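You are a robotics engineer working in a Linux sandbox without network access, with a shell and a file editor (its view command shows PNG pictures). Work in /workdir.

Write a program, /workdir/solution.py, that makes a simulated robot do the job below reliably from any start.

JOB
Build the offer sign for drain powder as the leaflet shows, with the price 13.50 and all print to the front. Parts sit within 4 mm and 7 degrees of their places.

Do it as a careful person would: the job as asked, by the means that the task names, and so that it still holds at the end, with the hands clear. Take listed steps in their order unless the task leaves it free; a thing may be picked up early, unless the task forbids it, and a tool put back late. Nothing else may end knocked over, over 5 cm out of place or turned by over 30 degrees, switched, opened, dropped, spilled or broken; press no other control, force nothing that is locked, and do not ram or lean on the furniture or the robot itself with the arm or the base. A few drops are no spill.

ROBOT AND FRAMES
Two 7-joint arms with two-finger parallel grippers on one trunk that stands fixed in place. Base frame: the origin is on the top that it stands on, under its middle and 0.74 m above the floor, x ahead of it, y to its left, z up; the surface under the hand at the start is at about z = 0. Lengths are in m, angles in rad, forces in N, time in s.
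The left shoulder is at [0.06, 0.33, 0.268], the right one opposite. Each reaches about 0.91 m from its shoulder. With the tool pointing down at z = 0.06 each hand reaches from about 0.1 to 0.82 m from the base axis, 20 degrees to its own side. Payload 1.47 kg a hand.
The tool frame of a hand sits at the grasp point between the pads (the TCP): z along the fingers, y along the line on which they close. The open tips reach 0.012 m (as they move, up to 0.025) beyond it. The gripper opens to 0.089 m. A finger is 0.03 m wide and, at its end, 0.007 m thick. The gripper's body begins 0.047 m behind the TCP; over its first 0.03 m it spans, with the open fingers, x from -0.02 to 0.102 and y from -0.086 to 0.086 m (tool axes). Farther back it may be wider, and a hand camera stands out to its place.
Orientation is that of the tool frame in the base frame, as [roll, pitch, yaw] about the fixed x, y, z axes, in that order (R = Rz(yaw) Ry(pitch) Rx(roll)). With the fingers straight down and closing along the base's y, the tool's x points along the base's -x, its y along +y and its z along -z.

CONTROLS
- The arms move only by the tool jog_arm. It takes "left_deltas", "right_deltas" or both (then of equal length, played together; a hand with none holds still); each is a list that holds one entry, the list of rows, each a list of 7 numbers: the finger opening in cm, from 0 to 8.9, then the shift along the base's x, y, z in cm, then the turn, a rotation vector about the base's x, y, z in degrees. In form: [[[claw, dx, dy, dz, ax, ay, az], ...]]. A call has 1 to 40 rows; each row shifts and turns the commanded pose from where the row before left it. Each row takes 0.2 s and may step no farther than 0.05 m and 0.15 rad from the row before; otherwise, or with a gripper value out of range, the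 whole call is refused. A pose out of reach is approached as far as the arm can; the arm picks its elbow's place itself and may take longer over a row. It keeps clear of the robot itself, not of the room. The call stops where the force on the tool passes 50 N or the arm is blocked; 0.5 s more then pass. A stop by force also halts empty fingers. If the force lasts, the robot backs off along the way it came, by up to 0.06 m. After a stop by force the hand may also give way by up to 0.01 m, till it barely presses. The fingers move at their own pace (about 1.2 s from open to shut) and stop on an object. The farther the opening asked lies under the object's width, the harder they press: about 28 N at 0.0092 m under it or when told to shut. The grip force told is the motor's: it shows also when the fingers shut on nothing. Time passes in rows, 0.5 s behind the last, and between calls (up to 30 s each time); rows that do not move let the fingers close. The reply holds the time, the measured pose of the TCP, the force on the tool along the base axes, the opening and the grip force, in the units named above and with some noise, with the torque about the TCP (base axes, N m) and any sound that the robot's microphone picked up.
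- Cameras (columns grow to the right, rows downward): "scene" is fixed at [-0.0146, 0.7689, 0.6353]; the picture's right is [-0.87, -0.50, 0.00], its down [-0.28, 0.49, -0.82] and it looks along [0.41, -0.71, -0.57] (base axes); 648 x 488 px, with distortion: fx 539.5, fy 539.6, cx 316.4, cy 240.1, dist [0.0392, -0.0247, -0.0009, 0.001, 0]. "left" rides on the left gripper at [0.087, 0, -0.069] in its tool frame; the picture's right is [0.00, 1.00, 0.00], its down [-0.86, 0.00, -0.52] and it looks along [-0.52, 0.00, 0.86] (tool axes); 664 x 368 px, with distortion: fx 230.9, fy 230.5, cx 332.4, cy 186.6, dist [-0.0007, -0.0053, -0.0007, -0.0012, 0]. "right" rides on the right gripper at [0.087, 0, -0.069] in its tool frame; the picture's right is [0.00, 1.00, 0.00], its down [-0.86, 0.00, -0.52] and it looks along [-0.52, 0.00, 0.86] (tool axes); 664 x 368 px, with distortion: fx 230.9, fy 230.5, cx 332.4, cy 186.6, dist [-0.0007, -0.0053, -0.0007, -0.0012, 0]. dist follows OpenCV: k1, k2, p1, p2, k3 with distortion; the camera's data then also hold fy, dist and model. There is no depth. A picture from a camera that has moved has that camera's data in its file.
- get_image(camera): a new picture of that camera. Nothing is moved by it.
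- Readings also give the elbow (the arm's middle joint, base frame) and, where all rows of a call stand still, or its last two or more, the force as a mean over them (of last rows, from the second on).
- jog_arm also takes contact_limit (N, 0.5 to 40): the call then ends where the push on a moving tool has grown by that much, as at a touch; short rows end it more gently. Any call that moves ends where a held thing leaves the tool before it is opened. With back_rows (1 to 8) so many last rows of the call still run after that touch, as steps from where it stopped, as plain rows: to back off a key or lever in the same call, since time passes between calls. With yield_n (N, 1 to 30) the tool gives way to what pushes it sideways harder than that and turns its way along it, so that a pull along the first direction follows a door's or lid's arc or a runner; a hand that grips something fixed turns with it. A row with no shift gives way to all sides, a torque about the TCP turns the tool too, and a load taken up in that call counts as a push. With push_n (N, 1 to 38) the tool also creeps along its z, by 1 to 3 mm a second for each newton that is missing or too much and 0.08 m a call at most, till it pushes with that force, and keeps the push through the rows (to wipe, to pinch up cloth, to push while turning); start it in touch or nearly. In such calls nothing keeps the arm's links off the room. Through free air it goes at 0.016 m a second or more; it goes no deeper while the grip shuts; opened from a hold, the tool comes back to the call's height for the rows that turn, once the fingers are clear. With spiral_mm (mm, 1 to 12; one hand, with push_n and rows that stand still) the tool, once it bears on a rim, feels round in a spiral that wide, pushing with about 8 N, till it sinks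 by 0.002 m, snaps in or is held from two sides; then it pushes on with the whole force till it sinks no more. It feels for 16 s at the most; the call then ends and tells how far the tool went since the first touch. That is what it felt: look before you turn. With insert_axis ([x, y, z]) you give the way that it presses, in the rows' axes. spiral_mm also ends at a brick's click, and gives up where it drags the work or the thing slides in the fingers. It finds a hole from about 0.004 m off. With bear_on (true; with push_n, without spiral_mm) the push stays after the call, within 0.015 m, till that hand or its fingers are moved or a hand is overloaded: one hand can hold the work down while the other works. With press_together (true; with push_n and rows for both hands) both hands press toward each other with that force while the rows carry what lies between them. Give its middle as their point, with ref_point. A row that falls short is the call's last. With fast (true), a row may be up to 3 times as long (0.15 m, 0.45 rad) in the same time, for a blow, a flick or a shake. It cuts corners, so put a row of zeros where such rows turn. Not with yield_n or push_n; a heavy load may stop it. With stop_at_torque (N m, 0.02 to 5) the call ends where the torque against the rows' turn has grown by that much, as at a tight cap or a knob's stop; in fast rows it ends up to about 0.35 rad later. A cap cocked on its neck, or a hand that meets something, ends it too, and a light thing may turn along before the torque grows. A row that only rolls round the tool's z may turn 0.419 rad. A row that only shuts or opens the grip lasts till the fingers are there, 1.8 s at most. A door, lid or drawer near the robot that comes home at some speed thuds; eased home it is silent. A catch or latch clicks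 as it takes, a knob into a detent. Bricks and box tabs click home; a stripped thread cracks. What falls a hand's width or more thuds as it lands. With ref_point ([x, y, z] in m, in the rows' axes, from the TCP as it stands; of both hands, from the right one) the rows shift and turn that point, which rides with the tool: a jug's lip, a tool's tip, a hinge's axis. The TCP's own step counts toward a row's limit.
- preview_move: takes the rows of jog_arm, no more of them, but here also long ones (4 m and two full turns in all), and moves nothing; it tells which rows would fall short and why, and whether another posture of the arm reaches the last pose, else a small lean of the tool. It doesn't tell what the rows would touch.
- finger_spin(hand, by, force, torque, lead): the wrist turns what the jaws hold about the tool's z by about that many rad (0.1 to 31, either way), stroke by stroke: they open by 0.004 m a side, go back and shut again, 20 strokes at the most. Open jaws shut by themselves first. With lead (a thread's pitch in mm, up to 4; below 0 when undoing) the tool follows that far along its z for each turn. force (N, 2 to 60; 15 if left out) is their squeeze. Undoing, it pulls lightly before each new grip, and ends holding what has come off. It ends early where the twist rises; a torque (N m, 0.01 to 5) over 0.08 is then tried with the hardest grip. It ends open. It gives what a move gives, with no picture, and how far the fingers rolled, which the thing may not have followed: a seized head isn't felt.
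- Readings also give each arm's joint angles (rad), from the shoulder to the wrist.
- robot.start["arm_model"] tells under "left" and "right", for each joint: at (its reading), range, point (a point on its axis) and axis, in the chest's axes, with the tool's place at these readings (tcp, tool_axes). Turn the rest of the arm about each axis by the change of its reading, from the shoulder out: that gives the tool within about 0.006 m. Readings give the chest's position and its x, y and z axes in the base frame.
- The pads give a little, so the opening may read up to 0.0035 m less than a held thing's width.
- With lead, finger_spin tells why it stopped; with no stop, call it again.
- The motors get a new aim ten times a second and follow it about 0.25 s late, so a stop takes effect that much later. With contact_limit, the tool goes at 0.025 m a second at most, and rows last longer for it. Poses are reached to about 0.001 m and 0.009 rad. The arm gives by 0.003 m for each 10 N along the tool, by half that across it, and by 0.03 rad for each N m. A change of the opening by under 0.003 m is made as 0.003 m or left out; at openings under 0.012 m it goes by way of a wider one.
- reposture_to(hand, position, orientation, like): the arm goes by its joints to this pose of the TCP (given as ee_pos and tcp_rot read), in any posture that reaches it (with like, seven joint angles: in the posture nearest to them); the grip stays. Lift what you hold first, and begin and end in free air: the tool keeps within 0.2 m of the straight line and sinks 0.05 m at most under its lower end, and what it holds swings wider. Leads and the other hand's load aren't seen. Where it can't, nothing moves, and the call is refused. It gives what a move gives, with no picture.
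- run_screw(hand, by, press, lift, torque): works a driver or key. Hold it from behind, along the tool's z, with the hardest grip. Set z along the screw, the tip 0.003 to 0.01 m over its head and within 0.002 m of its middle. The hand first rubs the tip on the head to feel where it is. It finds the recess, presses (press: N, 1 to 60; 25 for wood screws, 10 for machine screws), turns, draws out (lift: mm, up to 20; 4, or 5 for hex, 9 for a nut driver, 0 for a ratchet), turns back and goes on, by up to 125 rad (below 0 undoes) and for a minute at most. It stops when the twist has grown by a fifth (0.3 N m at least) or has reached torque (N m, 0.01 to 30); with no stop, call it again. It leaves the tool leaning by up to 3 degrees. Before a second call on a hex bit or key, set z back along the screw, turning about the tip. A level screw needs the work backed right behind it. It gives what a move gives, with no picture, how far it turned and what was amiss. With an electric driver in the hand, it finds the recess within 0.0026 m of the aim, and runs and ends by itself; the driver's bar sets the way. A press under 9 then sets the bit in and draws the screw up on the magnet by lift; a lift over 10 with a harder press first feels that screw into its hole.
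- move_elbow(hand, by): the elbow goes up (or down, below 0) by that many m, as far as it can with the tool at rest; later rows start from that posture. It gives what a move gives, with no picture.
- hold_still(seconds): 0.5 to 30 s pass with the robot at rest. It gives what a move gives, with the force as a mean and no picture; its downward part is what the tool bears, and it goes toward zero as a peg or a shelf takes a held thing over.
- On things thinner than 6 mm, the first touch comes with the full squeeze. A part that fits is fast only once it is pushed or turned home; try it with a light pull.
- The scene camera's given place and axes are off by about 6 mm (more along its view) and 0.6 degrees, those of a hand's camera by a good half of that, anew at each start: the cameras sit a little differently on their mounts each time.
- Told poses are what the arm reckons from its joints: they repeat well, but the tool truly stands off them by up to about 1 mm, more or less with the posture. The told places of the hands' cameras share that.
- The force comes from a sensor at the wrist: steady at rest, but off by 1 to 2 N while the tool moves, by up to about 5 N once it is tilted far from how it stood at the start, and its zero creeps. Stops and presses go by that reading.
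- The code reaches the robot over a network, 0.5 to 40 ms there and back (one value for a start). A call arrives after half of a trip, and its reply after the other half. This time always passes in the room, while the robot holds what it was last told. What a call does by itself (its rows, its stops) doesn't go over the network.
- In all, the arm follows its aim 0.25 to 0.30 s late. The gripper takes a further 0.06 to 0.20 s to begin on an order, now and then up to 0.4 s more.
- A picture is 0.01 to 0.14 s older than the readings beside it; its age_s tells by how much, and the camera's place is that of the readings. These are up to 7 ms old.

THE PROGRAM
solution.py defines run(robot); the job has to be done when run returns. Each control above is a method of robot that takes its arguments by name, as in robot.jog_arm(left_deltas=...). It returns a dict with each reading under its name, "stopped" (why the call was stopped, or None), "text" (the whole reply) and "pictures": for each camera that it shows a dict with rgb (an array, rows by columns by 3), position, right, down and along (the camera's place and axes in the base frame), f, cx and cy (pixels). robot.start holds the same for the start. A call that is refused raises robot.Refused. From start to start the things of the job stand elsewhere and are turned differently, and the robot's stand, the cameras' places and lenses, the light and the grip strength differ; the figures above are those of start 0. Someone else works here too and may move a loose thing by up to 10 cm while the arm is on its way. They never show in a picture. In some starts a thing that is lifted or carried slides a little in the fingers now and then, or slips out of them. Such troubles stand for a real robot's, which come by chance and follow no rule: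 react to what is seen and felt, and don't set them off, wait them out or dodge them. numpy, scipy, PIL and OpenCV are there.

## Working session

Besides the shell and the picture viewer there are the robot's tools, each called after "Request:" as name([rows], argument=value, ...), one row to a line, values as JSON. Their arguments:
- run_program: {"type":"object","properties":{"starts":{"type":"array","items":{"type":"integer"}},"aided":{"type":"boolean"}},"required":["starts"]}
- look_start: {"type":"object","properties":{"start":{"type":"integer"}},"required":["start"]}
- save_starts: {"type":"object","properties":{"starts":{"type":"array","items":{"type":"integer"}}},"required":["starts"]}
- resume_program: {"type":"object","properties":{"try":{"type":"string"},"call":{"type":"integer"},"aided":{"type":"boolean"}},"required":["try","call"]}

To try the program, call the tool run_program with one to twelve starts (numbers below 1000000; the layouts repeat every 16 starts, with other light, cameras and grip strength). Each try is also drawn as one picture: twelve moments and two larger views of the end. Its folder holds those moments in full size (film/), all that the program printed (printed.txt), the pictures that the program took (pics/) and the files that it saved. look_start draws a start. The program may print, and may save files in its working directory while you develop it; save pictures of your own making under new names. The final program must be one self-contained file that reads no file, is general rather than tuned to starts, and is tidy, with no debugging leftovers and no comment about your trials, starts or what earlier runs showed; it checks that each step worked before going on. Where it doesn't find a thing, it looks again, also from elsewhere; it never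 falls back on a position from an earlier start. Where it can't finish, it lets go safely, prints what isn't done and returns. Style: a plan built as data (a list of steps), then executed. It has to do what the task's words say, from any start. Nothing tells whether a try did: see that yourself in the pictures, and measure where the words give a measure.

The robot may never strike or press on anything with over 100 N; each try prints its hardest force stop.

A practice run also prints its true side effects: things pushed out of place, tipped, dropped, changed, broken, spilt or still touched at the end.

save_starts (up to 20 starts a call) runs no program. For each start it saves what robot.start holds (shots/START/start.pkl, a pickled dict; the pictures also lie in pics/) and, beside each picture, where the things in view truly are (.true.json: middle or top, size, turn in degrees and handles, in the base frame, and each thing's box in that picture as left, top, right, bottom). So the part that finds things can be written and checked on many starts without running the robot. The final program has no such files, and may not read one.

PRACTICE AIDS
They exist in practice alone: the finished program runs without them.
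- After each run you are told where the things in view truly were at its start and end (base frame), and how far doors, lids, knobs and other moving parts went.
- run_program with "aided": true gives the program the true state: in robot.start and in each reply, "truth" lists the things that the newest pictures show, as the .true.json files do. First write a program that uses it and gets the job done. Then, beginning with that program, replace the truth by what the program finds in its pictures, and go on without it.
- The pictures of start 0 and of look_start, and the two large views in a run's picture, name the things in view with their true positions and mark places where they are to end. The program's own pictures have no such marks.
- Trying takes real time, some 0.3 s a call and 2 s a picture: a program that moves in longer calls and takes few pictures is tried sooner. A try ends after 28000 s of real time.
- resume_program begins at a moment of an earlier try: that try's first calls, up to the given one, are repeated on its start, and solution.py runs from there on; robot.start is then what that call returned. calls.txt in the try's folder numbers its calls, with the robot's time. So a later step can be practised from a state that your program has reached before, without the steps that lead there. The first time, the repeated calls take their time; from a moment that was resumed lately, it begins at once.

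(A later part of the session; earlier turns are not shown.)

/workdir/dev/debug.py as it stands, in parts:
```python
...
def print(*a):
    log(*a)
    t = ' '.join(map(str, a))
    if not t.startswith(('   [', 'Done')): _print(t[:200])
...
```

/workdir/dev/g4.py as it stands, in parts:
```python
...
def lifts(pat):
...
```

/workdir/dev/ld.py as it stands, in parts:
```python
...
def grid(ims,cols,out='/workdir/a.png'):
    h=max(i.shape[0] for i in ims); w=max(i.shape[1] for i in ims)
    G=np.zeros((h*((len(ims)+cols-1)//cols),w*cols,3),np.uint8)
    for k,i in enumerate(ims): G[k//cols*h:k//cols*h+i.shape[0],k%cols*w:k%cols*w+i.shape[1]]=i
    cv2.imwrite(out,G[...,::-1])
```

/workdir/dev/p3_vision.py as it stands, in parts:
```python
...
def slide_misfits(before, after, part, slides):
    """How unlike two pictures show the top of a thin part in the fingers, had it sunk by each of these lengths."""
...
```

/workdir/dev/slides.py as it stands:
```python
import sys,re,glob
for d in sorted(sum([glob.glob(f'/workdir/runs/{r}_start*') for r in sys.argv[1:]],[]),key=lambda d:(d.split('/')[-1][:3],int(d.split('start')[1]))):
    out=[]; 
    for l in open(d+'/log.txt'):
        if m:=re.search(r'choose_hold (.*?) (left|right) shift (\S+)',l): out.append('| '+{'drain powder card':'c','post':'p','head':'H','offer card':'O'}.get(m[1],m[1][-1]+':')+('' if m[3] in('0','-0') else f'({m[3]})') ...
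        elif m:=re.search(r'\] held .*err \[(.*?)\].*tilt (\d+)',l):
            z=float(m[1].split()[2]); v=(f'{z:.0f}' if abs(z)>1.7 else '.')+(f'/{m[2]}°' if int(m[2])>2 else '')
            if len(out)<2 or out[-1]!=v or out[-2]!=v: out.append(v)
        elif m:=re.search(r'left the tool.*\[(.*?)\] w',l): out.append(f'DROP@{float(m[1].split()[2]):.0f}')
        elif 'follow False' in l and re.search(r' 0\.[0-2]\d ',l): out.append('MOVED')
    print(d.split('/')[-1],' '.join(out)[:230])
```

Request:
run_program(starts=[41,42,43,44,45,46,47,52,53,54,55,56], aided=true)

```text
start 41: the program ran to its end; ended at 467 s after 330 calls; force stops 0; side effects: none; picture: runs/030_start41/film.png
truly, at the start (base frame, m): sign post middle [0.155, 0.059, 0.066], turned -72.0 degrees; sign head middle [0.149, -0.103, 0.02], turned 93.0 degrees; figure one tile middle [0.353, 0.316, 0.038], turned -103.0 degrees; figure three tile middle [0.365, 0.368, 0.038], turned -103.0 degrees; figure five tile middle [0.304, 0.411, 0.038], turned -103.0 degrees; figure zero tile middle [0.266, 0.253, 0.038], turned -103.0 degrees; offer card middle [0.463, -0.264, 0.067], turned -86.0 degrees; drain powder card middle [0.388, -0.179, 0.036], turned -86.0 degrees; sign base middle [0.32, 0.0, 0.021], turned -90.0 degrees; figure eight tile middle [0.291, 0.358, 0.038], turned -103.0 degrees; figure seven tile middle [0.34, 0.263, 0.038], turned -103.0 degrees; card holder middle [0.426, -0.237, 0.011], turned -86.0 degrees; figure holder middle [0.319, 0.324, 0.009], turned -103.0 degrees; floor cleaner card middle [0.396, -0.299, 0.036], turned -86.0 degrees; figure two tile middle [0.278, 0.306, 0.038], turned -103.0 degrees; leaflet middle [0.646, 0.114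, 0.133], turned -91.0 degrees
truly, at the end (base frame, m): sign post middle [0.332, 0.0, 0.074], turned -90.0 degrees; sign head middle [0.332, 0.0, 0.134], turned -90.0 degrees; figure one tile middle [0.323, 0.063, 0.173], turned -90.0 degrees; figure three tile middle [0.322, 0.059, 0.017], turned -75.0 degrees; figure five tile middle [0.302, 0.411, 0.038], turned -103.0 degrees; figure zero tile middle [0.265, 0.253, 0.038], turned -103.0 degrees; offer card middle [0.464, -0.264, 0.067], turned -86.0 degrees; drain powder card middle [0.279, 0.0, 0.04], turned -90.0 degrees
While fitting the post: the post slid in the fingers as it was lifted.
While fitting the post: the post slid in the fingers as it was lifted.
While fitting the post: the post slid in the fingers as it was lifted.
While fitting the figure 3: the left arm was stopped: stopped (left hand): the held thing left the tool; the commanded pose is now the measured one.
Stopped: the figure 3 is neither in its holder nor in its seat. Not done: fit the figure 3, fit the figure 5, fit the figure 0, fit the offer card, check the sign.

start 42: the program ran to its end; ended at 677 s after 507 calls; force stops 0; side effects: none; picture: runs/030_start42/film.png
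truly, at the start (base frame, m): sign post middle [0.237, 0.15, 0.066], turned -62.0 degrees; sign head middle [0.181, -0.197, 0.02], turned 105.0 degrees; figure one tile middle [0.44, 0.294, 0.038], turned -72.0 degrees; figure three tile middle [0.424, 0.346, 0.038], turned -72.0 degrees; figure five tile middle [0.349, 0.35, 0.038], turned -72.0 degrees; figure zero tile middle [0.398, 0.196, 0.038], turned -72.0 degrees; offer card middle [0.42, -0.27, 0.067], turned -106.0 degrees; drain powder card middle [0.378, -0.164, 0.036], turned -106.0 degrees; leaflet middle [0.653, 0.072, 0.133], turned -81.0 degrees; sign base middle [0.32, 0.0, 0.021], turned -90.0 degrees; card holder middle [0.395, -0.231, 0.011], turned -106.0 degrees; figure eight tile middle [0.365, 0.299, 0.038], turned -72.0 degrees; floor cleaner card middle [0.344, -0.279, 0.036], turned -106.0 degrees; figure seven tile middle [0.457, 0.243, 0.038], turned -72.0 degrees; figure holder middle [0.407, 0.284, 0.009], turned -72.0 degrees; figure two tile middle [0.382, 0.247, 0.038], turned -72.0 degrees
truly, at the end (base frame, m): sign post middle [0.332, 0.0, 0.074], turned -90.0 degrees; sign head middle [0.332, 0.0, 0.134], turned -90.0 degrees; figure one tile middle [0.323, 0.063, 0.173], turned -90.0 degrees; figure three tile middle [0.323, 0.024, 0.173], turned -90.0 degrees; figure five tile middle [0.323, -0.024, 0.173], turned -90.0 degrees; figure zero tile middle [0.323, -0.063, 0.173], turned -90.0 degrees; offer card middle [0.34, 0.001, 0.2], turned -90.0 degrees; drain powder card middle [0.281, 0.0, 0.04], turned -90.0 degrees
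While fitting the figure 0: the figure 0 slid in the fingers as it was lifted.

start 43: the program ran to its end; ended at 302 s after 199 calls; force stops 0; side effects: none; picture: runs/030_start43/film.png
truly, at the start (base frame, m): sign post middle [0.119, -0.008, 0.066], turned -74.0 degrees; sign head middle [0.208, -0.347, 0.02], turned 71.0 degrees; figure one tile middle [0.301, 0.159, 0.038], turned -85.0 degrees; figure three tile middle [0.296, 0.213, 0.038], turned -85.0 degrees; figure five tile middle [0.224, 0.234, 0.038], turned -85.0 degrees; figure zero tile middle [0.238, 0.073, 0.038], turned -85.0 degrees; offer card middle [0.387, -0.406, 0.067], turned -93.0 degrees; drain powder card middle [0.323, -0.312, 0.036], turned -93.0 degrees; leaflet middle [0.596, -0.197, 0.133], turned -82.0 degrees; figure seven tile middle [0.305, 0.106, 0.038], turned -85.0 degrees; figure two tile middle [0.233, 0.126, 0.038], turned -85.0 degrees; sign base middle [0.27, -0.15, 0.021], turned -90.0 degrees; figure holder middle [0.266, 0.156, 0.009], turned -85.0 degrees; card holder middle [0.354, -0.374, 0.011], turned -93.0 degrees; figure eight tile middle [0.228, 0.18, 0.038], turned -85.0 degrees; floor cleaner card middle [0.316, -0.432, 0.036], turned -93.0 degrees
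truly, at the end (base frame, m): sign post middle [0.282, -0.15, 0.074], turned 90.0 degrees; sign head middle [0.208, -0.347, 0.02], turned 71.0 degrees; figure one tile middle [0.301, 0.159, 0.038], turned -85.0 degrees; figure three tile middle [0.296, 0.213, 0.038], turned -85.0 degrees; figure five tile middle [0.224, 0.234, 0.038], turned -85.0 degrees; figure zero tile middle [0.238, 0.073, 0.038], turned -85.0 degrees; offer card middle [0.387, -0.406, 0.067], turned -93.0 degrees; drain powder card middle [0.23, -0.15, 0.04], turned -90.0 degrees
While fitting the head: the left hand does not reach the post.
While fitting the head: the left hand does not reach the post.
While fitting the head: the left hand does not reach the post.
While fitting the head: the left hand does not reach the post.
While fitting the head: the left hand does not reach the post.
While fitting the head: the left hand does not reach the post.
While fitting the head: the left hand does not reach the post.
While fitting the head: the left hand does not reach the post.
While fitting the head: the left hand does not reach the post.
While fitting the head: the left hand does not reach the post.
Stopped: it failed 10 times. Not done: fit the head, fit the figure 1, fit the figure 3, fit the figure 5, fit the figure 0, fit the offer card, check the sign.

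start 44: the program ran to its end; ended at 559 s after 391 calls; force stops 0; side effects: none; picture: runs/030_start44/film.png
truly, at the start (base frame, m): sign head middle [0.175, -0.185, 0.02], turned 166.0 degrees; figure one tile middle [0.422, 0.398, 0.038], turned -72.0 degrees; figure three tile middle [0.405, 0.45, 0.038], turned -72.0 degrees; figure five tile middle [0.33, 0.453, 0.038], turned -72.0 degrees; figure zero tile middle [0.381, 0.299, 0.038], turned -72.0 degrees; offer card middle [0.486, -0.21, 0.067], turned -86.0 degrees; drain powder card middle [0.41, -0.124, 0.036], turned -86.0 degrees; sign base middle [0.32, 0.1, 0.021], turned -90.0 degrees; figure eight tile middle [0.347, 0.402, 0.038], turned -72.0 degrees; figure two tile middle [0.364, 0.351, 0.038], turned -72.0 degrees; leaflet middle [0.658, 0.032, 0.133], turned -87.0 degrees; figure seven tile middle [0.439, 0.347, 0.038], turned -72.0 degrees; figure holder middle [0.389, 0.387, 0.009], turned -72.0 degrees; post holder middle [0.18, 0.173, 0.015], turned -99.0 degrees; card holder middle [0.449, -0.182, 0.011], turned -86.0 degrees; floor cleaner card middle [0.418, -0.244, 0.036], turned -86.0 degrees
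truly, at the end (base frame, m): sign post middle [0.332, 0.1, 0.074], turned 90.0 degrees; sign head middle [0.332, 0.1, 0.134], turned -90.0 degrees; figure one tile middle [0.323, 0.163, 0.173], turned -90.0 degrees; figure three tile middle [0.323, 0.123, 0.173], turned -90.0 degrees; figure five tile middle [0.323, 0.076, 0.173], turned -90.0 degrees; figure zero tile middle [0.323, 0.037, 0.173], turned -90.0 degrees; offer card middle [0.344, 0.1, 0.2], turned -90.0 degrees; drain powder card middle [0.28, 0.1, 0.04], turned -90.0 degrees
While fitting the head: the left hand was stopped: stopped in row 5 (left hand): the held thing left the tool; the commanded pose is now the measured one.

start 45: the program ran to its end; ended at 549 s after 395 calls; force stops 0; side effects: none; picture: runs/030_start45/film.png
truly, at the start (base frame, m): sign post middle [0.209, -0.063, 0.066], turned -88.0 degrees; sign head middle [0.109, -0.514, 0.02], turned -10.0 degrees; figure one tile middle [0.412, 0.077, 0.038], turned -75.0 degrees; figure three tile middle [0.398, 0.13, 0.038], turned -75.0 degrees; figure five tile middle [0.324, 0.137, 0.038], turned -75.0 degrees; figure zero tile middle [0.366, -0.019, 0.038], turned -75.0 degrees; offer card middle [0.446, -0.518, 0.067], turned -95.0 degrees; drain powder card middle [0.385, -0.422, 0.036], turned -95.0 degrees; leaflet middle [0.59, -0.305, 0.133], turned -91.0 degrees; figure two tile middle [0.352, 0.033, 0.038], turned -75.0 degrees; figure eight tile middle [0.338, 0.085, 0.038], turned -75.0 degrees; figure seven tile middle [0.427, 0.025, 0.038], turned -75.0 degrees; figure holder middle [0.379, 0.068, 0.009], turned -75.0 degrees; card holder middle [0.414, -0.485, 0.011], turned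 -95.0 degrees; floor cleaner card middle [0.373, -0.541, 0.036], turned -95.0 degrees; sign base middle [0.32, -0.2, 0.021], turned -90.0 degrees
truly, at the end (base frame, m): sign post middle [0.332, -0.2, 0.074], turned 91.0 degrees; sign head middle [0.332, -0.2, 0.134], turned -89.0 degrees; figure one tile middle [0.322, -0.137, 0.173], turned -89.0 degrees; figure three tile middle [0.323, -0.176, 0.173], turned -89.0 degrees; figure five tile middle [0.323, -0.224, 0.173], turned -89.0 degrees; figure zero tile middle [0.324, -0.263, 0.173], turned -89.0 degrees; offer card middle [0.339, -0.2, 0.2], turned -89.0 degrees; drain powder card middle [0.279, -0.2, 0.04], turned -90.0 degrees

start 46: the program ran to its end; ended at 547 s after 368 calls; force stops 0; side effects: none; picture: runs/030_start46/film.png
truly, at the start (base frame, m): sign post middle [0.165, 0.188, 0.066], turned -90.0 degrees; sign head middle [0.494, -0.15, 0.02], turned 91.0 degrees; figure one tile middle [0.306, 0.389, 0.038], turned -77.0 degrees; figure three tile middle [0.293, 0.441, 0.038], turned -77.0 degrees; figure five tile middle [0.219, 0.452, 0.038], turned -77.0 degrees; figure zero tile middle [0.256, 0.294, 0.038], turned -77.0 degrees; offer card middle [0.416, -0.247, 0.067], turned -79.0 degrees; drain powder card middle [0.33, -0.172, 0.036], turned -79.0 degrees; figure seven tile middle [0.318, 0.336, 0.038], turned -77.0 degrees; figure eight tile middle [0.231, 0.399, 0.038], turned -77.0 degrees; figure two tile middle [0.244, 0.347, 0.038], turned -77.0 degrees; figure holder middle [0.272, 0.381, 0.009], turned -77.0 degrees; sign base middle [0.32, 0.05, 0.021], turned -90.0 degrees; leaflet middle [0.656, 0.108, 0.133], turned -95.0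 degrees; post holder middle [0.165, 0.188, 0.015], turned -90.0 degrees; card holder middle [0.376, -0.224, 0.011], turned -79.0 degrees
truly, at the end (base frame, m): sign post middle [0.332, 0.05, 0.074], turned 90.0 degrees; sign head middle [0.332, 0.05, 0.134], turned -90.0 degrees; figure one tile middle [0.323, 0.113, 0.173], turned -90.0 degrees; figure three tile middle [0.323, 0.074, 0.173], turned -90.0 degrees; figure five tile middle [0.323, 0.026, 0.173], turned -90.0 degrees; figure zero tile middle [0.323, -0.013, 0.173], turned -90.0 degrees; offer card middle [0.344, 0.05, 0.2], turned -90.0 degrees; drain powder card middle [0.279, 0.05, 0.04], turned -90.0 degrees

start 47: the program ran to its end; ended at 578 s after 377 calls; force stops 0; side effects: none; picture: runs/030_start47/film.png
truly, at the start (base frame, m): sign post middle [0.298, 0.084, 0.066], turned -111.0 degrees; sign head middle [0.177, -0.307, 0.02], turned -66.0 degrees; figure one tile middle [0.469, 0.156, 0.038], turned -84.0 degrees; figure three tile middle [0.463, 0.21, 0.038], turned -84.0 degrees; figure five tile middle [0.391, 0.229, 0.038], turned -84.0 degrees; figure zero tile middle [0.408, 0.068, 0.038], turned -84.0 degrees; offer card middle [0.479, -0.396, 0.067], turned -85.0 degrees; drain powder card middle [0.402, -0.312, 0.036], turned -85.0 degrees; leaflet middle [0.627, -0.208, 0.133], turned -87.0 degrees; figure eight tile middle [0.397, 0.176, 0.038], turned -84.0 degrees; figure two tile middle [0.402, 0.122, 0.038], turned -84.0 degrees; figure seven tile middle [0.475, 0.103, 0.038], turned -84.0 degrees; figure holder middle [0.434, 0.152, 0.009], turned -84.0 degrees; sign base middle [0.32, -0.1, 0.021], turned -90.0 degrees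; card holder middle [0.442, -0.369, 0.011], turned -85.0 degrees; post holder middle [0.298, 0.084, 0.015], turned -111.0 degrees
truly, at the end (base frame, m): sign post middle [0.332, -0.1, 0.074], turned -90.0 degrees; sign head middle [0.332, -0.1, 0.134], turned -90.0 degrees; figure one tile middle [0.323, -0.037, 0.173], turned -91.0 degrees; figure three tile middle [0.41, 0.23, 0.035], turned 1.0 degrees; figure five tile middle [0.394, 0.23, 0.038], turned -84.0 degrees; figure zero tile middle [0.41, 0.069, 0.038], turned -84.0 degrees; offer card middle [0.479, -0.396, 0.067], turned -85.0 degrees; drain powder card middle [0.28, -0.1, 0.04], turned -90.0 degrees
While fitting the post: the post slid in the fingers as it was lifted.
While fitting the post: the post slid in the fingers as it was lifted.
While fitting the figure 3: the left arm was stopped: stopped (left hand): the held thing left the tool; the commanded pose is now the measured one.
Stopped: the figure 3 is neither in its holder nor in its seat. Not done: fit the figure 3, fit the figure 5, fit the figure 0, fit the offer card, check the sign.

start 52: the program ran to its end; ended at 536 s after 366 calls; force stops 0; side effects: none; picture: runs/030_start52/film.png
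truly, at the start (base frame, m): sign post middle [0.198, 0.133, 0.066], turned -128.0 degrees; sign head middle [0.135, -0.16, 0.02], turned 100.0 degrees; figure one tile middle [0.438, 0.345, 0.038], turned -94.0 degrees; figure three tile middle [0.441, 0.399, 0.038], turned -94.0 degrees; figure five tile middle [0.374, 0.431, 0.038], turned -94.0 degrees; figure zero tile middle [0.362, 0.269, 0.038], turned -94.0 degrees; offer card middle [0.431, -0.22, 0.067], turned -104.0 degrees; drain powder card middle [0.385, -0.116, 0.036], turned -104.0 degrees; figure eight tile middle [0.37, 0.377, 0.038], turned -94.0 degrees; sign base middle [0.32, 0.1, 0.021], turned -90.0 degrees; figure two tile middle [0.366, 0.323, 0.038], turned -94.0 degrees; figure seven tile middle [0.434, 0.291, 0.038], turned -94.0 degrees; figure holder middle [0.403, 0.348, 0.009], turned -94.0 degrees; leaflet middle [0.634, 0.123, 0.133], turned -93.0 degrees; post holder middle [0.198, 0.133, 0.015], turned -128.0 degrees; card holder middle [0.404, -0.182, 0.011], turned -104.0 degrees
truly, at the end (base frame, m): sign post middle [0.332, 0.1, 0.074], turned -90.0 degrees; sign head middle [0.332, 0.1, 0.134], turned -90.0 degrees; figure one tile middle [0.323, 0.163, 0.173], turned -90.0 degrees; figure three tile middle [0.321, 0.124, 0.173], turned -90.0 degrees; figure five tile middle [0.323, 0.076, 0.173], turned -90.0 degrees; figure zero tile middle [0.323, 0.037, 0.173], turned -90.0 degrees; offer card middle [0.339, 0.1, 0.2], turned -90.0 degrees; drain powder card middle [0.28, 0.1, 0.04], turned -90.0 degrees

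start 53: the program ran to its end; ended at 759 s after 564 calls; force stops 0; side effects: none; picture: runs/030_start53/film.png
truly, at the start (base frame, m): sign post middle [0.205, -0.056, 0.066], turned -94.0 degrees; sign head middle [0.216, -0.392, 0.02], turned -142.0 degrees; figure one tile middle [0.449, 0.063, 0.038], turned -107.0 degrees; figure three tile middle [0.465, 0.115, 0.038], turned -107.0 degrees; figure five tile middle [0.406, 0.161, 0.038], turned -107.0 degrees; figure zero tile middle [0.358, 0.007, 0.038], turned -107.0 degrees; offer card middle [0.434, -0.487, 0.067], turned -103.0 degrees; drain powder card middle [0.387, -0.383, 0.036], turned -103.0 degrees; figure eight tile middle [0.39, 0.11, 0.038], turned -107.0 degrees; figure two tile middle [0.374, 0.058, 0.038], turned -107.0 degrees; card holder middle [0.407, -0.449, 0.011], turned -103.0 degrees; figure seven tile middle [0.433, 0.012, 0.038], turned -107.0 degrees; floor cleaner card middle [0.359, -0.499, 0.036], turned -103.0 degrees; leaflet middle [0.631, -0.161, 0.133], turned -87.0 degrees; figure holder middle [0.415, 0.074, 0.009], turned -107.0 degrees; sign base middle [0.32, -0.15, 0.021], turned -90.0 degrees
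truly, at the end (base frame, m): sign post middle [0.332, -0.15, 0.074], turned 90.0 degrees; sign head middle [0.332, -0.15, 0.134], turned -90.0 degrees; figure one tile middle [0.323, -0.087, 0.173], turned -90.0 degrees; figure three tile middle [0.323, -0.126, 0.173], turned -90.0 degrees; figure five tile middle [0.323, -0.174, 0.173], turned -90.0 degrees; figure zero tile middle [0.323, -0.213, 0.173], turned -90.0 degrees; offer card middle [0.34, -0.15, 0.2], turned -90.0 degrees; drain powder card middle [0.279, -0.15, 0.04], turned -90.0 degrees
While fitting the post: the post slid in the fingers as it was lifted.
While fitting the post: the post did not go in.

start 54: the program ran to its end; ended at 562 s after 388 calls; force stops 0; side effects: none; picture: runs/030_start54/film.png
truly, at the start (base frame, m): sign post middle [0.192, 0.198, 0.066], turned -99.0 degrees; sign head middle [0.121, -0.222, 0.02], turned 176.0 degrees; figure one tile middle [0.368, 0.354, 0.038], turned -85.0 degrees; figure three tile middle [0.363, 0.408, 0.038], turned -85.0 degrees; figure five tile middle [0.291, 0.428, 0.038], turned -85.0 degrees; figure zero tile middle [0.306, 0.267, 0.038], turned -85.0 degrees; offer card middle [0.387, -0.245, 0.067], turned -97.0 degrees; drain powder card middle [0.329, -0.147, 0.036], turned -97.0 degrees; leaflet middle [0.553, 0.093, 0.133], turned -94.0 degrees; figure seven tile middle [0.373, 0.3, 0.038], turned -85.0 degrees; figure eight tile middle [0.296, 0.374, 0.038], turned -85.0 degrees; sign base middle [0.27, 0.05, 0.021], turned -90.0 degrees; figure two tile middle [0.301, 0.321, 0.038], turned -85.0 degrees; figure holder middle [0.333, 0.351, 0.009], turned -85.0 degrees; card holder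 middle [0.356, -0.21, 0.011], turned -97.0 degrees; post holder middle [0.192, 0.198, 0.015], turned -99.0 degrees
truly, at the end (base frame, m): sign post middle [0.282, 0.05, 0.074], turned 90.0 degrees; sign head middle [0.282, 0.05, 0.134], turned -90.0 degrees; figure one tile middle [0.273, 0.113, 0.173], turned -90.0 degrees; figure three tile middle [0.273, 0.074, 0.173], turned -90.0 degrees; figure five tile middle [0.273, 0.026, 0.173], turned -90.0 degrees; figure zero tile middle [0.273, -0.013, 0.173], turned -90.0 degrees; offer card middle [0.289, 0.05, 0.2], turned -90.0 degrees; drain powder card middle [0.23, 0.05, 0.04], turned -90.0 degrees
While fitting the drain powder card: the drain powder card slid in the fingers as it was lifted.

start 55: the program ran to its end; ended at 1392 s after 1080 calls; force stops 0; side effects: none; picture: runs/030_start55/film.png
truly, at the start (base frame, m): sign post middle [0.224, 0.104, 0.066], turned -102.0 degrees; sign head middle [0.035, -0.148, 0.02], turned 52.0 degrees; figure one tile middle [0.402, 0.175, 0.038], turned -108.0 degrees; figure three tile middle [0.419, 0.226, 0.038], turned -108.0 degrees; figure five tile middle [0.361, 0.274, 0.038], turned -108.0 degrees; figure zero tile middle [0.311, 0.119, 0.038], turned -108.0 degrees; offer card middle [0.329, -0.341, 0.067], turned -103.0 degrees; drain powder card middle [0.28, -0.237, 0.036], turned -103.0 degrees; figure eight tile middle [0.344, 0.222, 0.038], turned -108.0 degrees; figure two tile middle [0.327, 0.171, 0.038], turned -108.0 degrees; figure seven tile middle [0.386, 0.124, 0.038], turned -108.0 degrees; leaflet middle [0.61, -0.041, 0.133], turned -94.0 degrees; figure holder middle [0.369, 0.186, 0.009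], turned -108.0 degrees; sign base middle [0.27, -0.05, 0.021], turned -90.0 degrees; card holder middle [0.301, -0.304, 0.011], turned -103.0 degrees; post holder middle [0.224, 0.104, 0.015], turned -102.0 degrees
truly, at the end (base frame, m): sign post middle [0.282, -0.05, 0.074], turned 90.0 degrees; sign head middle [0.006, -0.172, 0.02], turned 3.0 degrees; figure one tile middle [0.402, 0.175, 0.038], turned -108.0 degrees; figure three tile middle [0.419, 0.226, 0.038], turned -108.0 degrees; figure five tile middle [0.361, 0.274, 0.038], turned -108.0 degrees; figure zero tile middle [0.311, 0.119, 0.038], turned -108.0 degrees; offer card middle [0.329, -0.341, 0.067], turned -103.0 degrees; drain powder card middle [0.23, -0.05, 0.04], turned -90.0 degrees
While fitting the head: the left hand was stopped: stopped in row 5 (left hand): the held thing left the tool; the commanded pose is now the measured one.
While fitting the head: the head did not go in.
While fitting the head: the head slid in the fingers as it was lifted.
While fitting the head: the head was not where it had been.
While fitting the head: the head did not go in.
While fitting the head: the head did not go in.
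While fitting the head: the left hand was stopped: stopped in row 5 (left hand): the held thing left the tool; the commanded pose is now the measured one.
While fitting the head: the head was not where it had been.
While fitting the head: the head did not go in.
While fitting the head: the head did not go in.
Stopped: it failed 10 times. Not done: fit the head, fit the figure 1, fit the figure 3, fit the figure 5, fit the figure 0, fit the offer card, check the sign.

start 56: the program ran to its end; ended at 698 s after 459 calls; force stops 0; side effects: none; picture: runs/030_start56/film.png
truly, at the start (base frame, m): sign post middle [0.188, 0.201, 0.066], turned -97.0 degrees; sign head middle [0.083, -0.141, 0.02], turned 11.0 degrees; figure one tile middle [0.366, 0.261, 0.038], turned -88.0 degrees; figure three tile middle [0.364, 0.315, 0.038], turned -88.0 degrees; figure five tile middle [0.293, 0.339, 0.038], turned -88.0 degrees; figure zero tile middle [0.299, 0.177, 0.038], turned -88.0 degrees; offer card middle [0.335, -0.263, 0.067], turned -106.0 degrees; drain powder card middle [0.292, -0.157, 0.036], turned -106.0 degrees; leaflet middle [0.51, 0.058, 0.133], turned -91.0 degrees; figure seven tile middle [0.368, 0.207, 0.038], turned -88.0 degrees; figure eight tile middle [0.295, 0.285, 0.038], turned -88.0 degrees; figure two tile middle [0.297, 0.231, 0.038], turned -88.0 degrees; figure holder middle [0.331, 0.26, 0.009], turned -88.0 degrees; sign base middle [0.22, 0.05, 0.021], turned -90.0 degrees; card holder middle [0.309, -0.225, 0.011], turned -106.0 degrees; post holder middle [0.188, 0.201, 0.015], turned -97.0 degrees
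truly, at the end (base frame, m): sign post middle [0.232, 0.05, 0.074], turned 90.0 degrees; sign head middle [0.232, 0.05, 0.134], turned -90.0 degrees; figure one tile middle [0.223, 0.113, 0.173], turned -90.0 degrees; figure three tile middle [0.222, 0.074, 0.173], turned -90.0 degrees; figure five tile middle [0.223, 0.026, 0.173], turned -90.0 degrees; figure zero tile middle [0.223, -0.013, 0.173], turned -90.0 degrees; offer card middle [0.239, 0.05, 0.2], turned -90.0 degrees; drain powder card middle [0.18, 0.05, 0.04], turned -90.0 degrees
While fitting the figure 0: the figure 0 slid in the fingers as it was lifted.
While fitting the offer card: the offer card slid in the fingers as it was lifted.
```

```bash
cd /workdir; python3 dev/slides.py 030 2>&1 | cut -c1-220; echo; sed -n '/fit the post/,$p' runs/030_start43/log.txt | cut -c1-200 | head -16
```

```text
030_start41 | c . . | p . . | p . . | p . . | p . . | H . . | 1: . . | 3: . . DROP@345
030_start42 | c . . | p . . 2 . . 4 3 3 4 3 4 3 3 | H . . | 1: . . | 3: . . | 5: . . | 0: . 33 | 0: . . | O . . 6 6
030_start43 | c . . | p . . | H | H . .
030_start44 | c . . | p . . | H . . DROP@184 | H . . | 1: . . | 3: . . | 5: . . 3 4 | 0: . . | O . . 5 5
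030_start45 | c . . | p . . | H . . | 1: . . | 3: . . | 5: . . | 0: . . | O . .
030_start46 | c . . | p . . | H . . | 1: . . | 3: . . | 5: . . | 0: . . | O . .
030_start47 | c . . | p . . | p . . | p . . | H(12) | H(24) | H(36) | H . . | 1: . . | 3: . . DROP@344
030_start52 | c . . | p . . | H . . | 1: . . | 3: . . | 5: . . | 0: . . | O . .
030_start53 | c . . | p . . | p . . | H . . ./4° | 1: . . | 3: . . | 5: . . | 0: . . | O . .
030_start54 | c . 27 | c . . 3 2 | p . . | H . . | 1: . . | 3: . . | 5: . . | 0: . . | O . .
030_start55 | c . . 5 5 6 . | p . . 2 2 . 2 2 . | H . . DROP@200 | H ./180° ./180° | H ./180° 35/179° DROP@65 | H MOVED | H ./180° ./180° 10/179° | H ./180° ./180° | H ./180° ./180° DROP@198 | H MOVED | H ./180° 31/180° 
030_start56 | c . . | p . . | H . . | 1: . . | 3: . . | 5: . . | 0: . 20 | 0: . . | O . 12 | O . .

Done: fit the post.
   [139] choose_hold head left shift 0 pitch 15 x -1
   [154] can_move CANNOT left [ 207.8 -345.4   32.3]
   [154] choose_hold head left shift 0 pitch 30 x -1
   [160] follow True head by [ 0.1  0.6 -0.6] 0.95 head err [-0.6  0.7 -0.6] yaw -0.6 tilt 0 |
   [163] follow True head by [0.1 0.  0.1] 0.95 head err [-0.6  0.7 -0.5] yaw -0.5 tilt 0 |
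   [167] held head err [-0.1  0.9 -0.5] yaw -0.5 tilt 0 w 0.0341
   [169] held head err [-0.2  0.5 -0.7] yaw -0.5 tilt 0 w 0.0341
   [169] follow_held True 0.97 head err [-0.6  0.4 -1.6] yaw -0.5 tilt 0
   [169] has_slid False head
   [172] NOWAY left [ 191.2 -154.3  259.2] [ 0.   0.5 -0.9] the left arm finds no way: it found no way there; nothing moved [ 208.8 -343.7  259.5]
While fitting the head: the left hand does not reach the post.
   [173] NOWAY left [ 191.2 -154.3  259.2] [ 0.   0.5 -0.9] the left arm finds no way: it found no way there; nothing moved [ 208.8 -343.7  259.5]
While fitting the head: the left hand does not reach the post.
   [174] NOWAY left [ 191.2 -154.3  259.2] [ 0.   0.5 -0.9] the left arm finds no way: it found no way there; nothing moved [ 208.8 -343.7  259.5]
While fitting the head: the left hand does not reach the post.
```

```bash
cd /workdir && sed -n '/fit the post/,$p' runs/030_start55/log.txt | cut -c1-210 | sed 's/stopped in row [0-9]* (left hand): //; s/jog_arm STOP //' | head -48
```

```text
Done: fit the post.
   [223] choose_hold head left shift 0 pitch 0 x -1
   [240] follow True head by [ 0.1 -0.1 -1. ] 0.95 head err [-0.6 -0.3 -1. ] yaw -0.5 tilt 0 |
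   [243] follow True head by [-0.3  0.3  0.3] 0.98 head err [-1.  -0.  -0.7] yaw -0.5 tilt 0 |
   [247] held head err [-0.1  0.1 -0.7] yaw 0.4 tilt 0 w 0.034
   [249] held head err [-0.7 -0.9 -0.1] yaw 0.4 tilt 0 w 0.034
   [249] follow_held True 1.00 head err [-0.8 -0.2  0.2] yaw 0.2 tilt 0
   [249] has_slid False head
   [250] the held thing left the tool; the commanded p [-0.1  0.2  0.1] [  33.6 -148.1  199.7] w 0.0012 t 341.1
While fitting the head: the left hand was stopped: the held thing left the tool; the commanded pose is now the measured one.
   [258] search True head 0.92 head err [-0.1 -0.9 -0. ] yaw -0.2 tilt 180
   [258] seek SEEK found head in None
   [258] choose_hold head left shift 0 pitch 0 x 1
   [263] follow True head by [-0.5  0.7 -0.8] 0.95 head err [-0.6 -0.2 -0.8] yaw -0.2 tilt 180 |
   [266] follow True head by [0.4 0.1 0.5] 0.98 head err [-0.3 -0.1 -0.4] yaw -0.3 tilt 180 |
   [270] held head err [ 0.5 -0.6 -0.4] yaw -0.1 tilt 180 w 0.034
   [272] held head err [-0.1  0.2 -0.1] yaw -0.1 tilt 180 w 0.034
   [272] follow_held True 0.99 head err [-0.6  0.4  0.6] yaw -0.3 tilt 180
   [272] has_slid False head
   [278] held head err [-0.1  0.1  0.4] yaw -0.3 tilt 180 w 0.034
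   [278] follow_held True 1.00 head err [-0.2 -0.1  0. ] yaw -0.4 tilt 180
   [278] follow True base by [0.8 0.2 0.5] 0.80 base err [ 0.7 -1.1  0.8] yaw -0.4 tilt 0 | post err [ 1.1 -1.5  0.8] yaw -0.6 tilt 0 |
   [283] the force on the tool changed by as much as  [-0.4 -0.2  0.7] [284.5 -52.2 162. ] w 0.034 t 386.1
   [289] the force on the tool changed by as much as  [-0.1  0.2  0.7] [288.7 -51.5 161.7] w 0.034 t 393.4
   [295] the force on the tool changed by as much as  [-0.2  0.1  0.5] [284.2 -51.5 161.8] w 0.034 t 400.3
   [301] the force on the tool changed by as much as  [-0.2  0.1  0.8] [284.6 -51.7 162.1] w 0.034 t 407.1
   [307] the force on the tool changed by as much as w [-0.1  0.1  0.6] [284.2 -51.3 161.8] w 0.034 t 413.8
   [313] the force on the tool changed by as much as  [-0.2  0.3  0.8] [283.4 -52.6 161.8] w 0.034 t 420.9
   [319] the force on the tool changed by as much as  [-0.1  0.4  0.6] [284.6 -50.6 162. ] w 0.034 t 427.6
   [325] the force on the tool changed by as much as  [-0.4  0.3  0.9] [285.7 -51.  161.8] w 0.034 t 434.5
   [331] the force on the tool changed by as much as  [-0.3  0.3  0.7] [282.6 -51.7 161.8] w 0.034 t 441.3
   [337] the force on the tool changed by as much as  [-0.1  0.   0.7] [285.  -52.9 161.9] w 0.034 t 448.3
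   [343] the force on the tool changed by as much as  [-0.2  0.3  0.8] [283.4 -50.1 162. ] w 0.034 t 455.1
   [349] the force on the tool changed by as much as  [-0.1  0.2  0.5] [282.9 -52.5 162. ] w 0.034 t 461.9
   [355] the force on the tool changed by as much as  [-0.1  0.2  0.7] [285.  -50.6 162. ] w 0.034 t 468.7
   [361] the force on the tool changed by as much as  [0.1 0.1 1. ] [284.6 -53.9 161.7] w 0.034 t 475.7
   [367] the force on the tool changed by as much as  [-0.3  0.2  0.7] [283.9 -49.  161.7] w 0.034 t 482.6
   [373] the force on the tool changed by as much as  [-0.1  0.1  0.5] [287.  -51.4 161.7] w 0.034 t 489.4
   [379] the force on the tool changed by as much as  [-0.1 -0.1  0.5] [281.2 -51.6 161.9] w 0.034 t 496.2
   [385] the force on the tool changed by as much as  [-0.3 -0.2  0.8] [284.6 -54.3 161.8] w 0.034 t 503.1
   [391] the force on the tool changed by as much as  [-0.1  0.   0.6] [284.  -48.4 161.8] w 0.034 t 509.9
   [398] the force on the tool changed by as much as  [-0.5  0.1  0.4] [ -25.5 -116.    28. ] w 0.034 t 529.7
   [400] put_back PUTBACK [ -25.3 -116.1]
While fitting the head: the head did not go in.
   [400] choose_hold head left shift 0 pitch 0 x 1
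   [406] follow True head by [-0.8  0.1 -0.5] 0.95 head err [-0.1  0.  -0.9] yaw -0.4 tilt 180 |
   [409] follow True head by [-0.1  0.2  0.5] 0.98 head err [-0.1  0.2 -0.4] yaw -0.5 tilt 180 |
   [413] held head err [-0.2 -0.8 -0.4] yaw -0.3 tilt 180 w 0.034
```

```bash
cd /workdir && f(){ sed -n '/fit the drain/,/fit the post/p' runs/$1/log.txt | cut -c1-190 | sed 's/stopped in row [0-9]* ([a-z]* hand): //; s/jog_arm STOP //; s/the force on the tool changed by as much as//' ; }; f 030_start53 | sed -n '7,26p'; echo ...; f 030_start53 | tail -8; echo; f 030_start42 | grep -v follow | sed -n '5,40p'
```

```text
   [142] has_slid True post
   [143]  [-0.4  0.3 -0.3] [203.9 -55.4  91.4] w 0.012 t 211.7
While fitting the post: the post slid in the fingers as it was lifted.
   [145] choose_hold post right shift 0 pitch 0 x -1
   [151] follow True post holder by [-1.3  0.5 -0.3] 0.97 post holder err [-1.6  0.6 -0.5] yaw -0.3 tilt 0 |
   [154] follow True post holder by [ 0.1 -0.2  0.5] 0.97 post holder err [-1.6  0.5 -0. ] yaw -0.4 tilt 0 |
   [158] held post err [-0.4  0.5 -0. ] yaw -0.3 tilt 0 w 0.012
   [160] held post err [-0.6  0.3 -0.2] yaw -0.3 tilt 0 w 0.012
   [160] has_slid False post
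   [166] held post err [-0.3 -0.4 -0.4] yaw -0.3 tilt 0 w 0.012
   [166] follow True base by [-0.1 -0.   0.9] 0.90 base err [-1.3  0.9  1.2] yaw -0.3 tilt 0 |
   [169] held post err [-0.  -0.  -0.2] yaw -0.3 tilt 0 w 0.012
   [169] follow True base by [ 0.5  0.3 -0.5] 0.94 base err [-0.9  1.2  0.6] yaw -0.2 tilt 0 |
   [172]  [-0.3 -1.  -0.3] [ 331.5 -149.5  125.1] w 0.012 t 249.2
   [176] held post err [ 0.1 -0.1 -0.7] yaw -0.3 tilt 0 w 0.012
   [176] follow True base by [ 0.2 -0.5 -0.5] 0.95 base err [-0.7  0.7  0.1] yaw -0.0 tilt 0 |
   [179]  [-0.3 -0.1  1. ] [ 335.5 -147.9  127.6] w 0.012 t 256.9
   [183] held post err [ 0.3 -0.7 -0.4] yaw 0.2 tilt 0 w 0.012
   [183] follow True base by [-0.1  0.4  0.1] 0.96 base err [-0.8  1.1  0.2] yaw -0.0 tilt 0 |
   [186]  [ 0.1 -0.6 -0.6] [ 331.7 -149.8  124.6] w 0.012 t 264.2
...
   [317]  [-0.1  0.   0.2] [ 335.7 -147.9  127.5] w 0.012 t 401.1
   [321] held post err [ 0.4 -0.4 -0.6] yaw 0.2 tilt 0 w 0.012
   [321] follow True base by [ 0.4 -0.4 -0.2] 0.96 base err [-0.5  0.8  0. ] yaw 0.0 tilt 0 |
   [324]  [ 0.4 -0.2  0.3] [ 331.5 -149.5   99.6] w 0.012 t 412.5
   [324] insert [ 0.8  0.4 -0.2] t 412.5
   [327] follow True base by [-0.6 -0.  -0. ] 0.95 base err [-1.   0.8 -0. ] yaw 0.0 tilt 0 |
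   [327] shows True post 0.79 post err [-1.1  0.8 -0. ] yaw 0.0 tilt 0
Done: fit the post.

   [123] has_slid False post
   [129] held post err [ 0.1 -1.1  1.5] yaw 0.2 tilt 0 w 0.0119
   [132] held post err [-0.1 -0.5  1.6] yaw 0.3 tilt 0 w 0.0119
   [135]  [-0.2 -0.5  0.3] [332.6  -0.7 127.5] w 0.0119 t 204.1
   [139] held post err [ 0.2 -1.   1.8] yaw -0.2 tilt 0 w 0.0119
   [142]   [ 0.1 -0.4  0.7] [338.7   0.9 130.2] w 0.0119 t 211.6
   [146] held post err [ 0.  -0.5  0.5] yaw 0.3 tilt 0 w 0.0119
   [149]  [ 0.  -0.6  0.3] [332.7  -0.5 128. ] w 0.0119 t 218.6
   [153] held post err [ 0.4 -0.1  0.3] yaw -0.2 tilt 0 w 0.0119
   [156]   [-0.1 -0.1  0.7] [333.6   0.1 128.9] w 0.0119 t 225.5
   [160] held post err [ 0.2 -0.6  0.6] yaw 0.3 tilt 0 w 0.0119
   [163]  [-0.2 -1.   0.5] [333.   -0.2 128.9] w 0.0119 t 232.5
   [167] held post err [ 0.1 -0.3  0.2] yaw -0.2 tilt 0 w 0.0119
   [170]  [ 0.2 -0.3  0. ] [332.6  -0.6 126.9] w 0.0119 t 239.7
   [174] held post err [-0.3 -0.8  0.8] yaw 0.3 tilt 0 w 0.0119
   [177]   [ 0.2 -0.4  0.6] [334.    0.4 129.5] w 0.0119 t 246.6
   [181] held post err [ 0.3 -0.8  0.4] yaw 0.3 tilt 0 w 0.0119
   [184]  [-0.1 -0.4  0.5] [333.9   0.3 129. ] w 0.0119 t 253.5
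   [188] held post err [ 0.9 -0.6  3.5] yaw 0.3 tilt 0 w 0.0119
   [191]   [ 0.5 -0.9 -0.4] [332.2  -0.2 131.2] w 0.0119 t 260.1
   [195] held post err [-0.1 -0.6  3.4] yaw 0.0 tilt 0 w 0.0119
   [198]   [-0.1 -0.3  0.6] [332.9  -0.6 130.5] w 0.0119 t 266.8
   [202] held post err [ 0.6 -0.8  2.7] yaw 0.0 tilt 0 w 0.0119
   [205]   [ 0.6 -0.8  0.7] [333.4   0.  131.5] w 0.0119 t 273.1
   [209] held post err [ 0.4 -0.4  2.8] yaw 0.0 tilt 0 w 0.0119
   [212]   [ 0.1 -0.8  0.5] [332.5  -0.6 130. ] w 0.0119 t 279.8
   [216] held post err [-0.1 -0.1  3.7] yaw 0.0 tilt 0 w 0.0119
   [219]   [ 0.7 -0.3  0.4] [334.2   2.1 132.7] w 0.0119 t 286.2
   [223] held post err [ 0.7 -0.7  2.7] yaw 0.0 tilt 0 w 0.0119
   [226]   [0.  0.2 0.5] [333.2  -1.7 130.7] w 0.0119 t 292.9
   [230] held post err [-0.2 -0.5  3.5] yaw 0.1 tilt 0 w 0.0119
   [233]   [ 0.3 -0.3  1. ] [334.    1.9 132.7] w 0.0119 t 299.2
   [237] held post err [ 0.4 -1.3  2.9] yaw 0.1 tilt 0 w 0.0119
   [240]   [ 0.8 -0.3  0.2] [335.6   0.7 132.6] w 0.0119 t 305.5
   [244] held post err [ 0.5 -1.   2.9] yaw 0.1 tilt 0 w 0.0119
   [247]   [ 1.5 -0.3 -0.5] [331.3  -0.8 129.5] w 0.0119 t 312.3
```

```bash
cd /workdir && grep -h "held post" runs/030_start41/log.txt | head -3 | cut -c1-30; cat > dev/g7.py <<'EOF'
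__name__='x'
exec(open('/workdir/dev/g4.py').read())
ims=[]
for pat in ('runs/030_start41','runs/030_start47','runs/030_start53'):
  n=0
  for d,a,job,s0,s1,part,real in lifts(pat):
    if part.name=='post':
        slides=np.arange(-0.002,0.05,0.001); m=slide_misfits(s0,s1,part,slides)
        print(d[-8:],a,f'{real*1000:.0f}',f'{slides[m.argmin()]*1000:.0f} {m[slides<.009].min():.1f} {m[slides>.015].min():.1f}')
        if n==0:
            for s in (s0,s1): ims.append(cv2.resize(np.clip(s.lens['rgb']*1.3,0,255).astype(np.uint8)[::-1,::-1][0:230,280:385],None,fx=1.8,fy=1.8))
        n+=1
grid(ims,6)
EOF
OMP_NUM_THREADS=1 python3 dev/g7.py
```

```text
   [118] held post err [ 0.4 -
   [120] held post err [ 0.3 -
   [136] held post err [-0.1 -
_start41 118 0 -1 1.1 1.2
_start41 136 1 27 1.2 1.1
_start41 154 0 3 1.2 1.2
_start41 172 1 4 1.1 1.4
_start47 121 -0 20 0.6 0.5
_start47 139 -0 0 0.6 0.7
_start47 157 -0 0 0.5 0.6
_start53 140 0 0 1.5 1.5
_start53 158 -0 0 1.8 2.3
```

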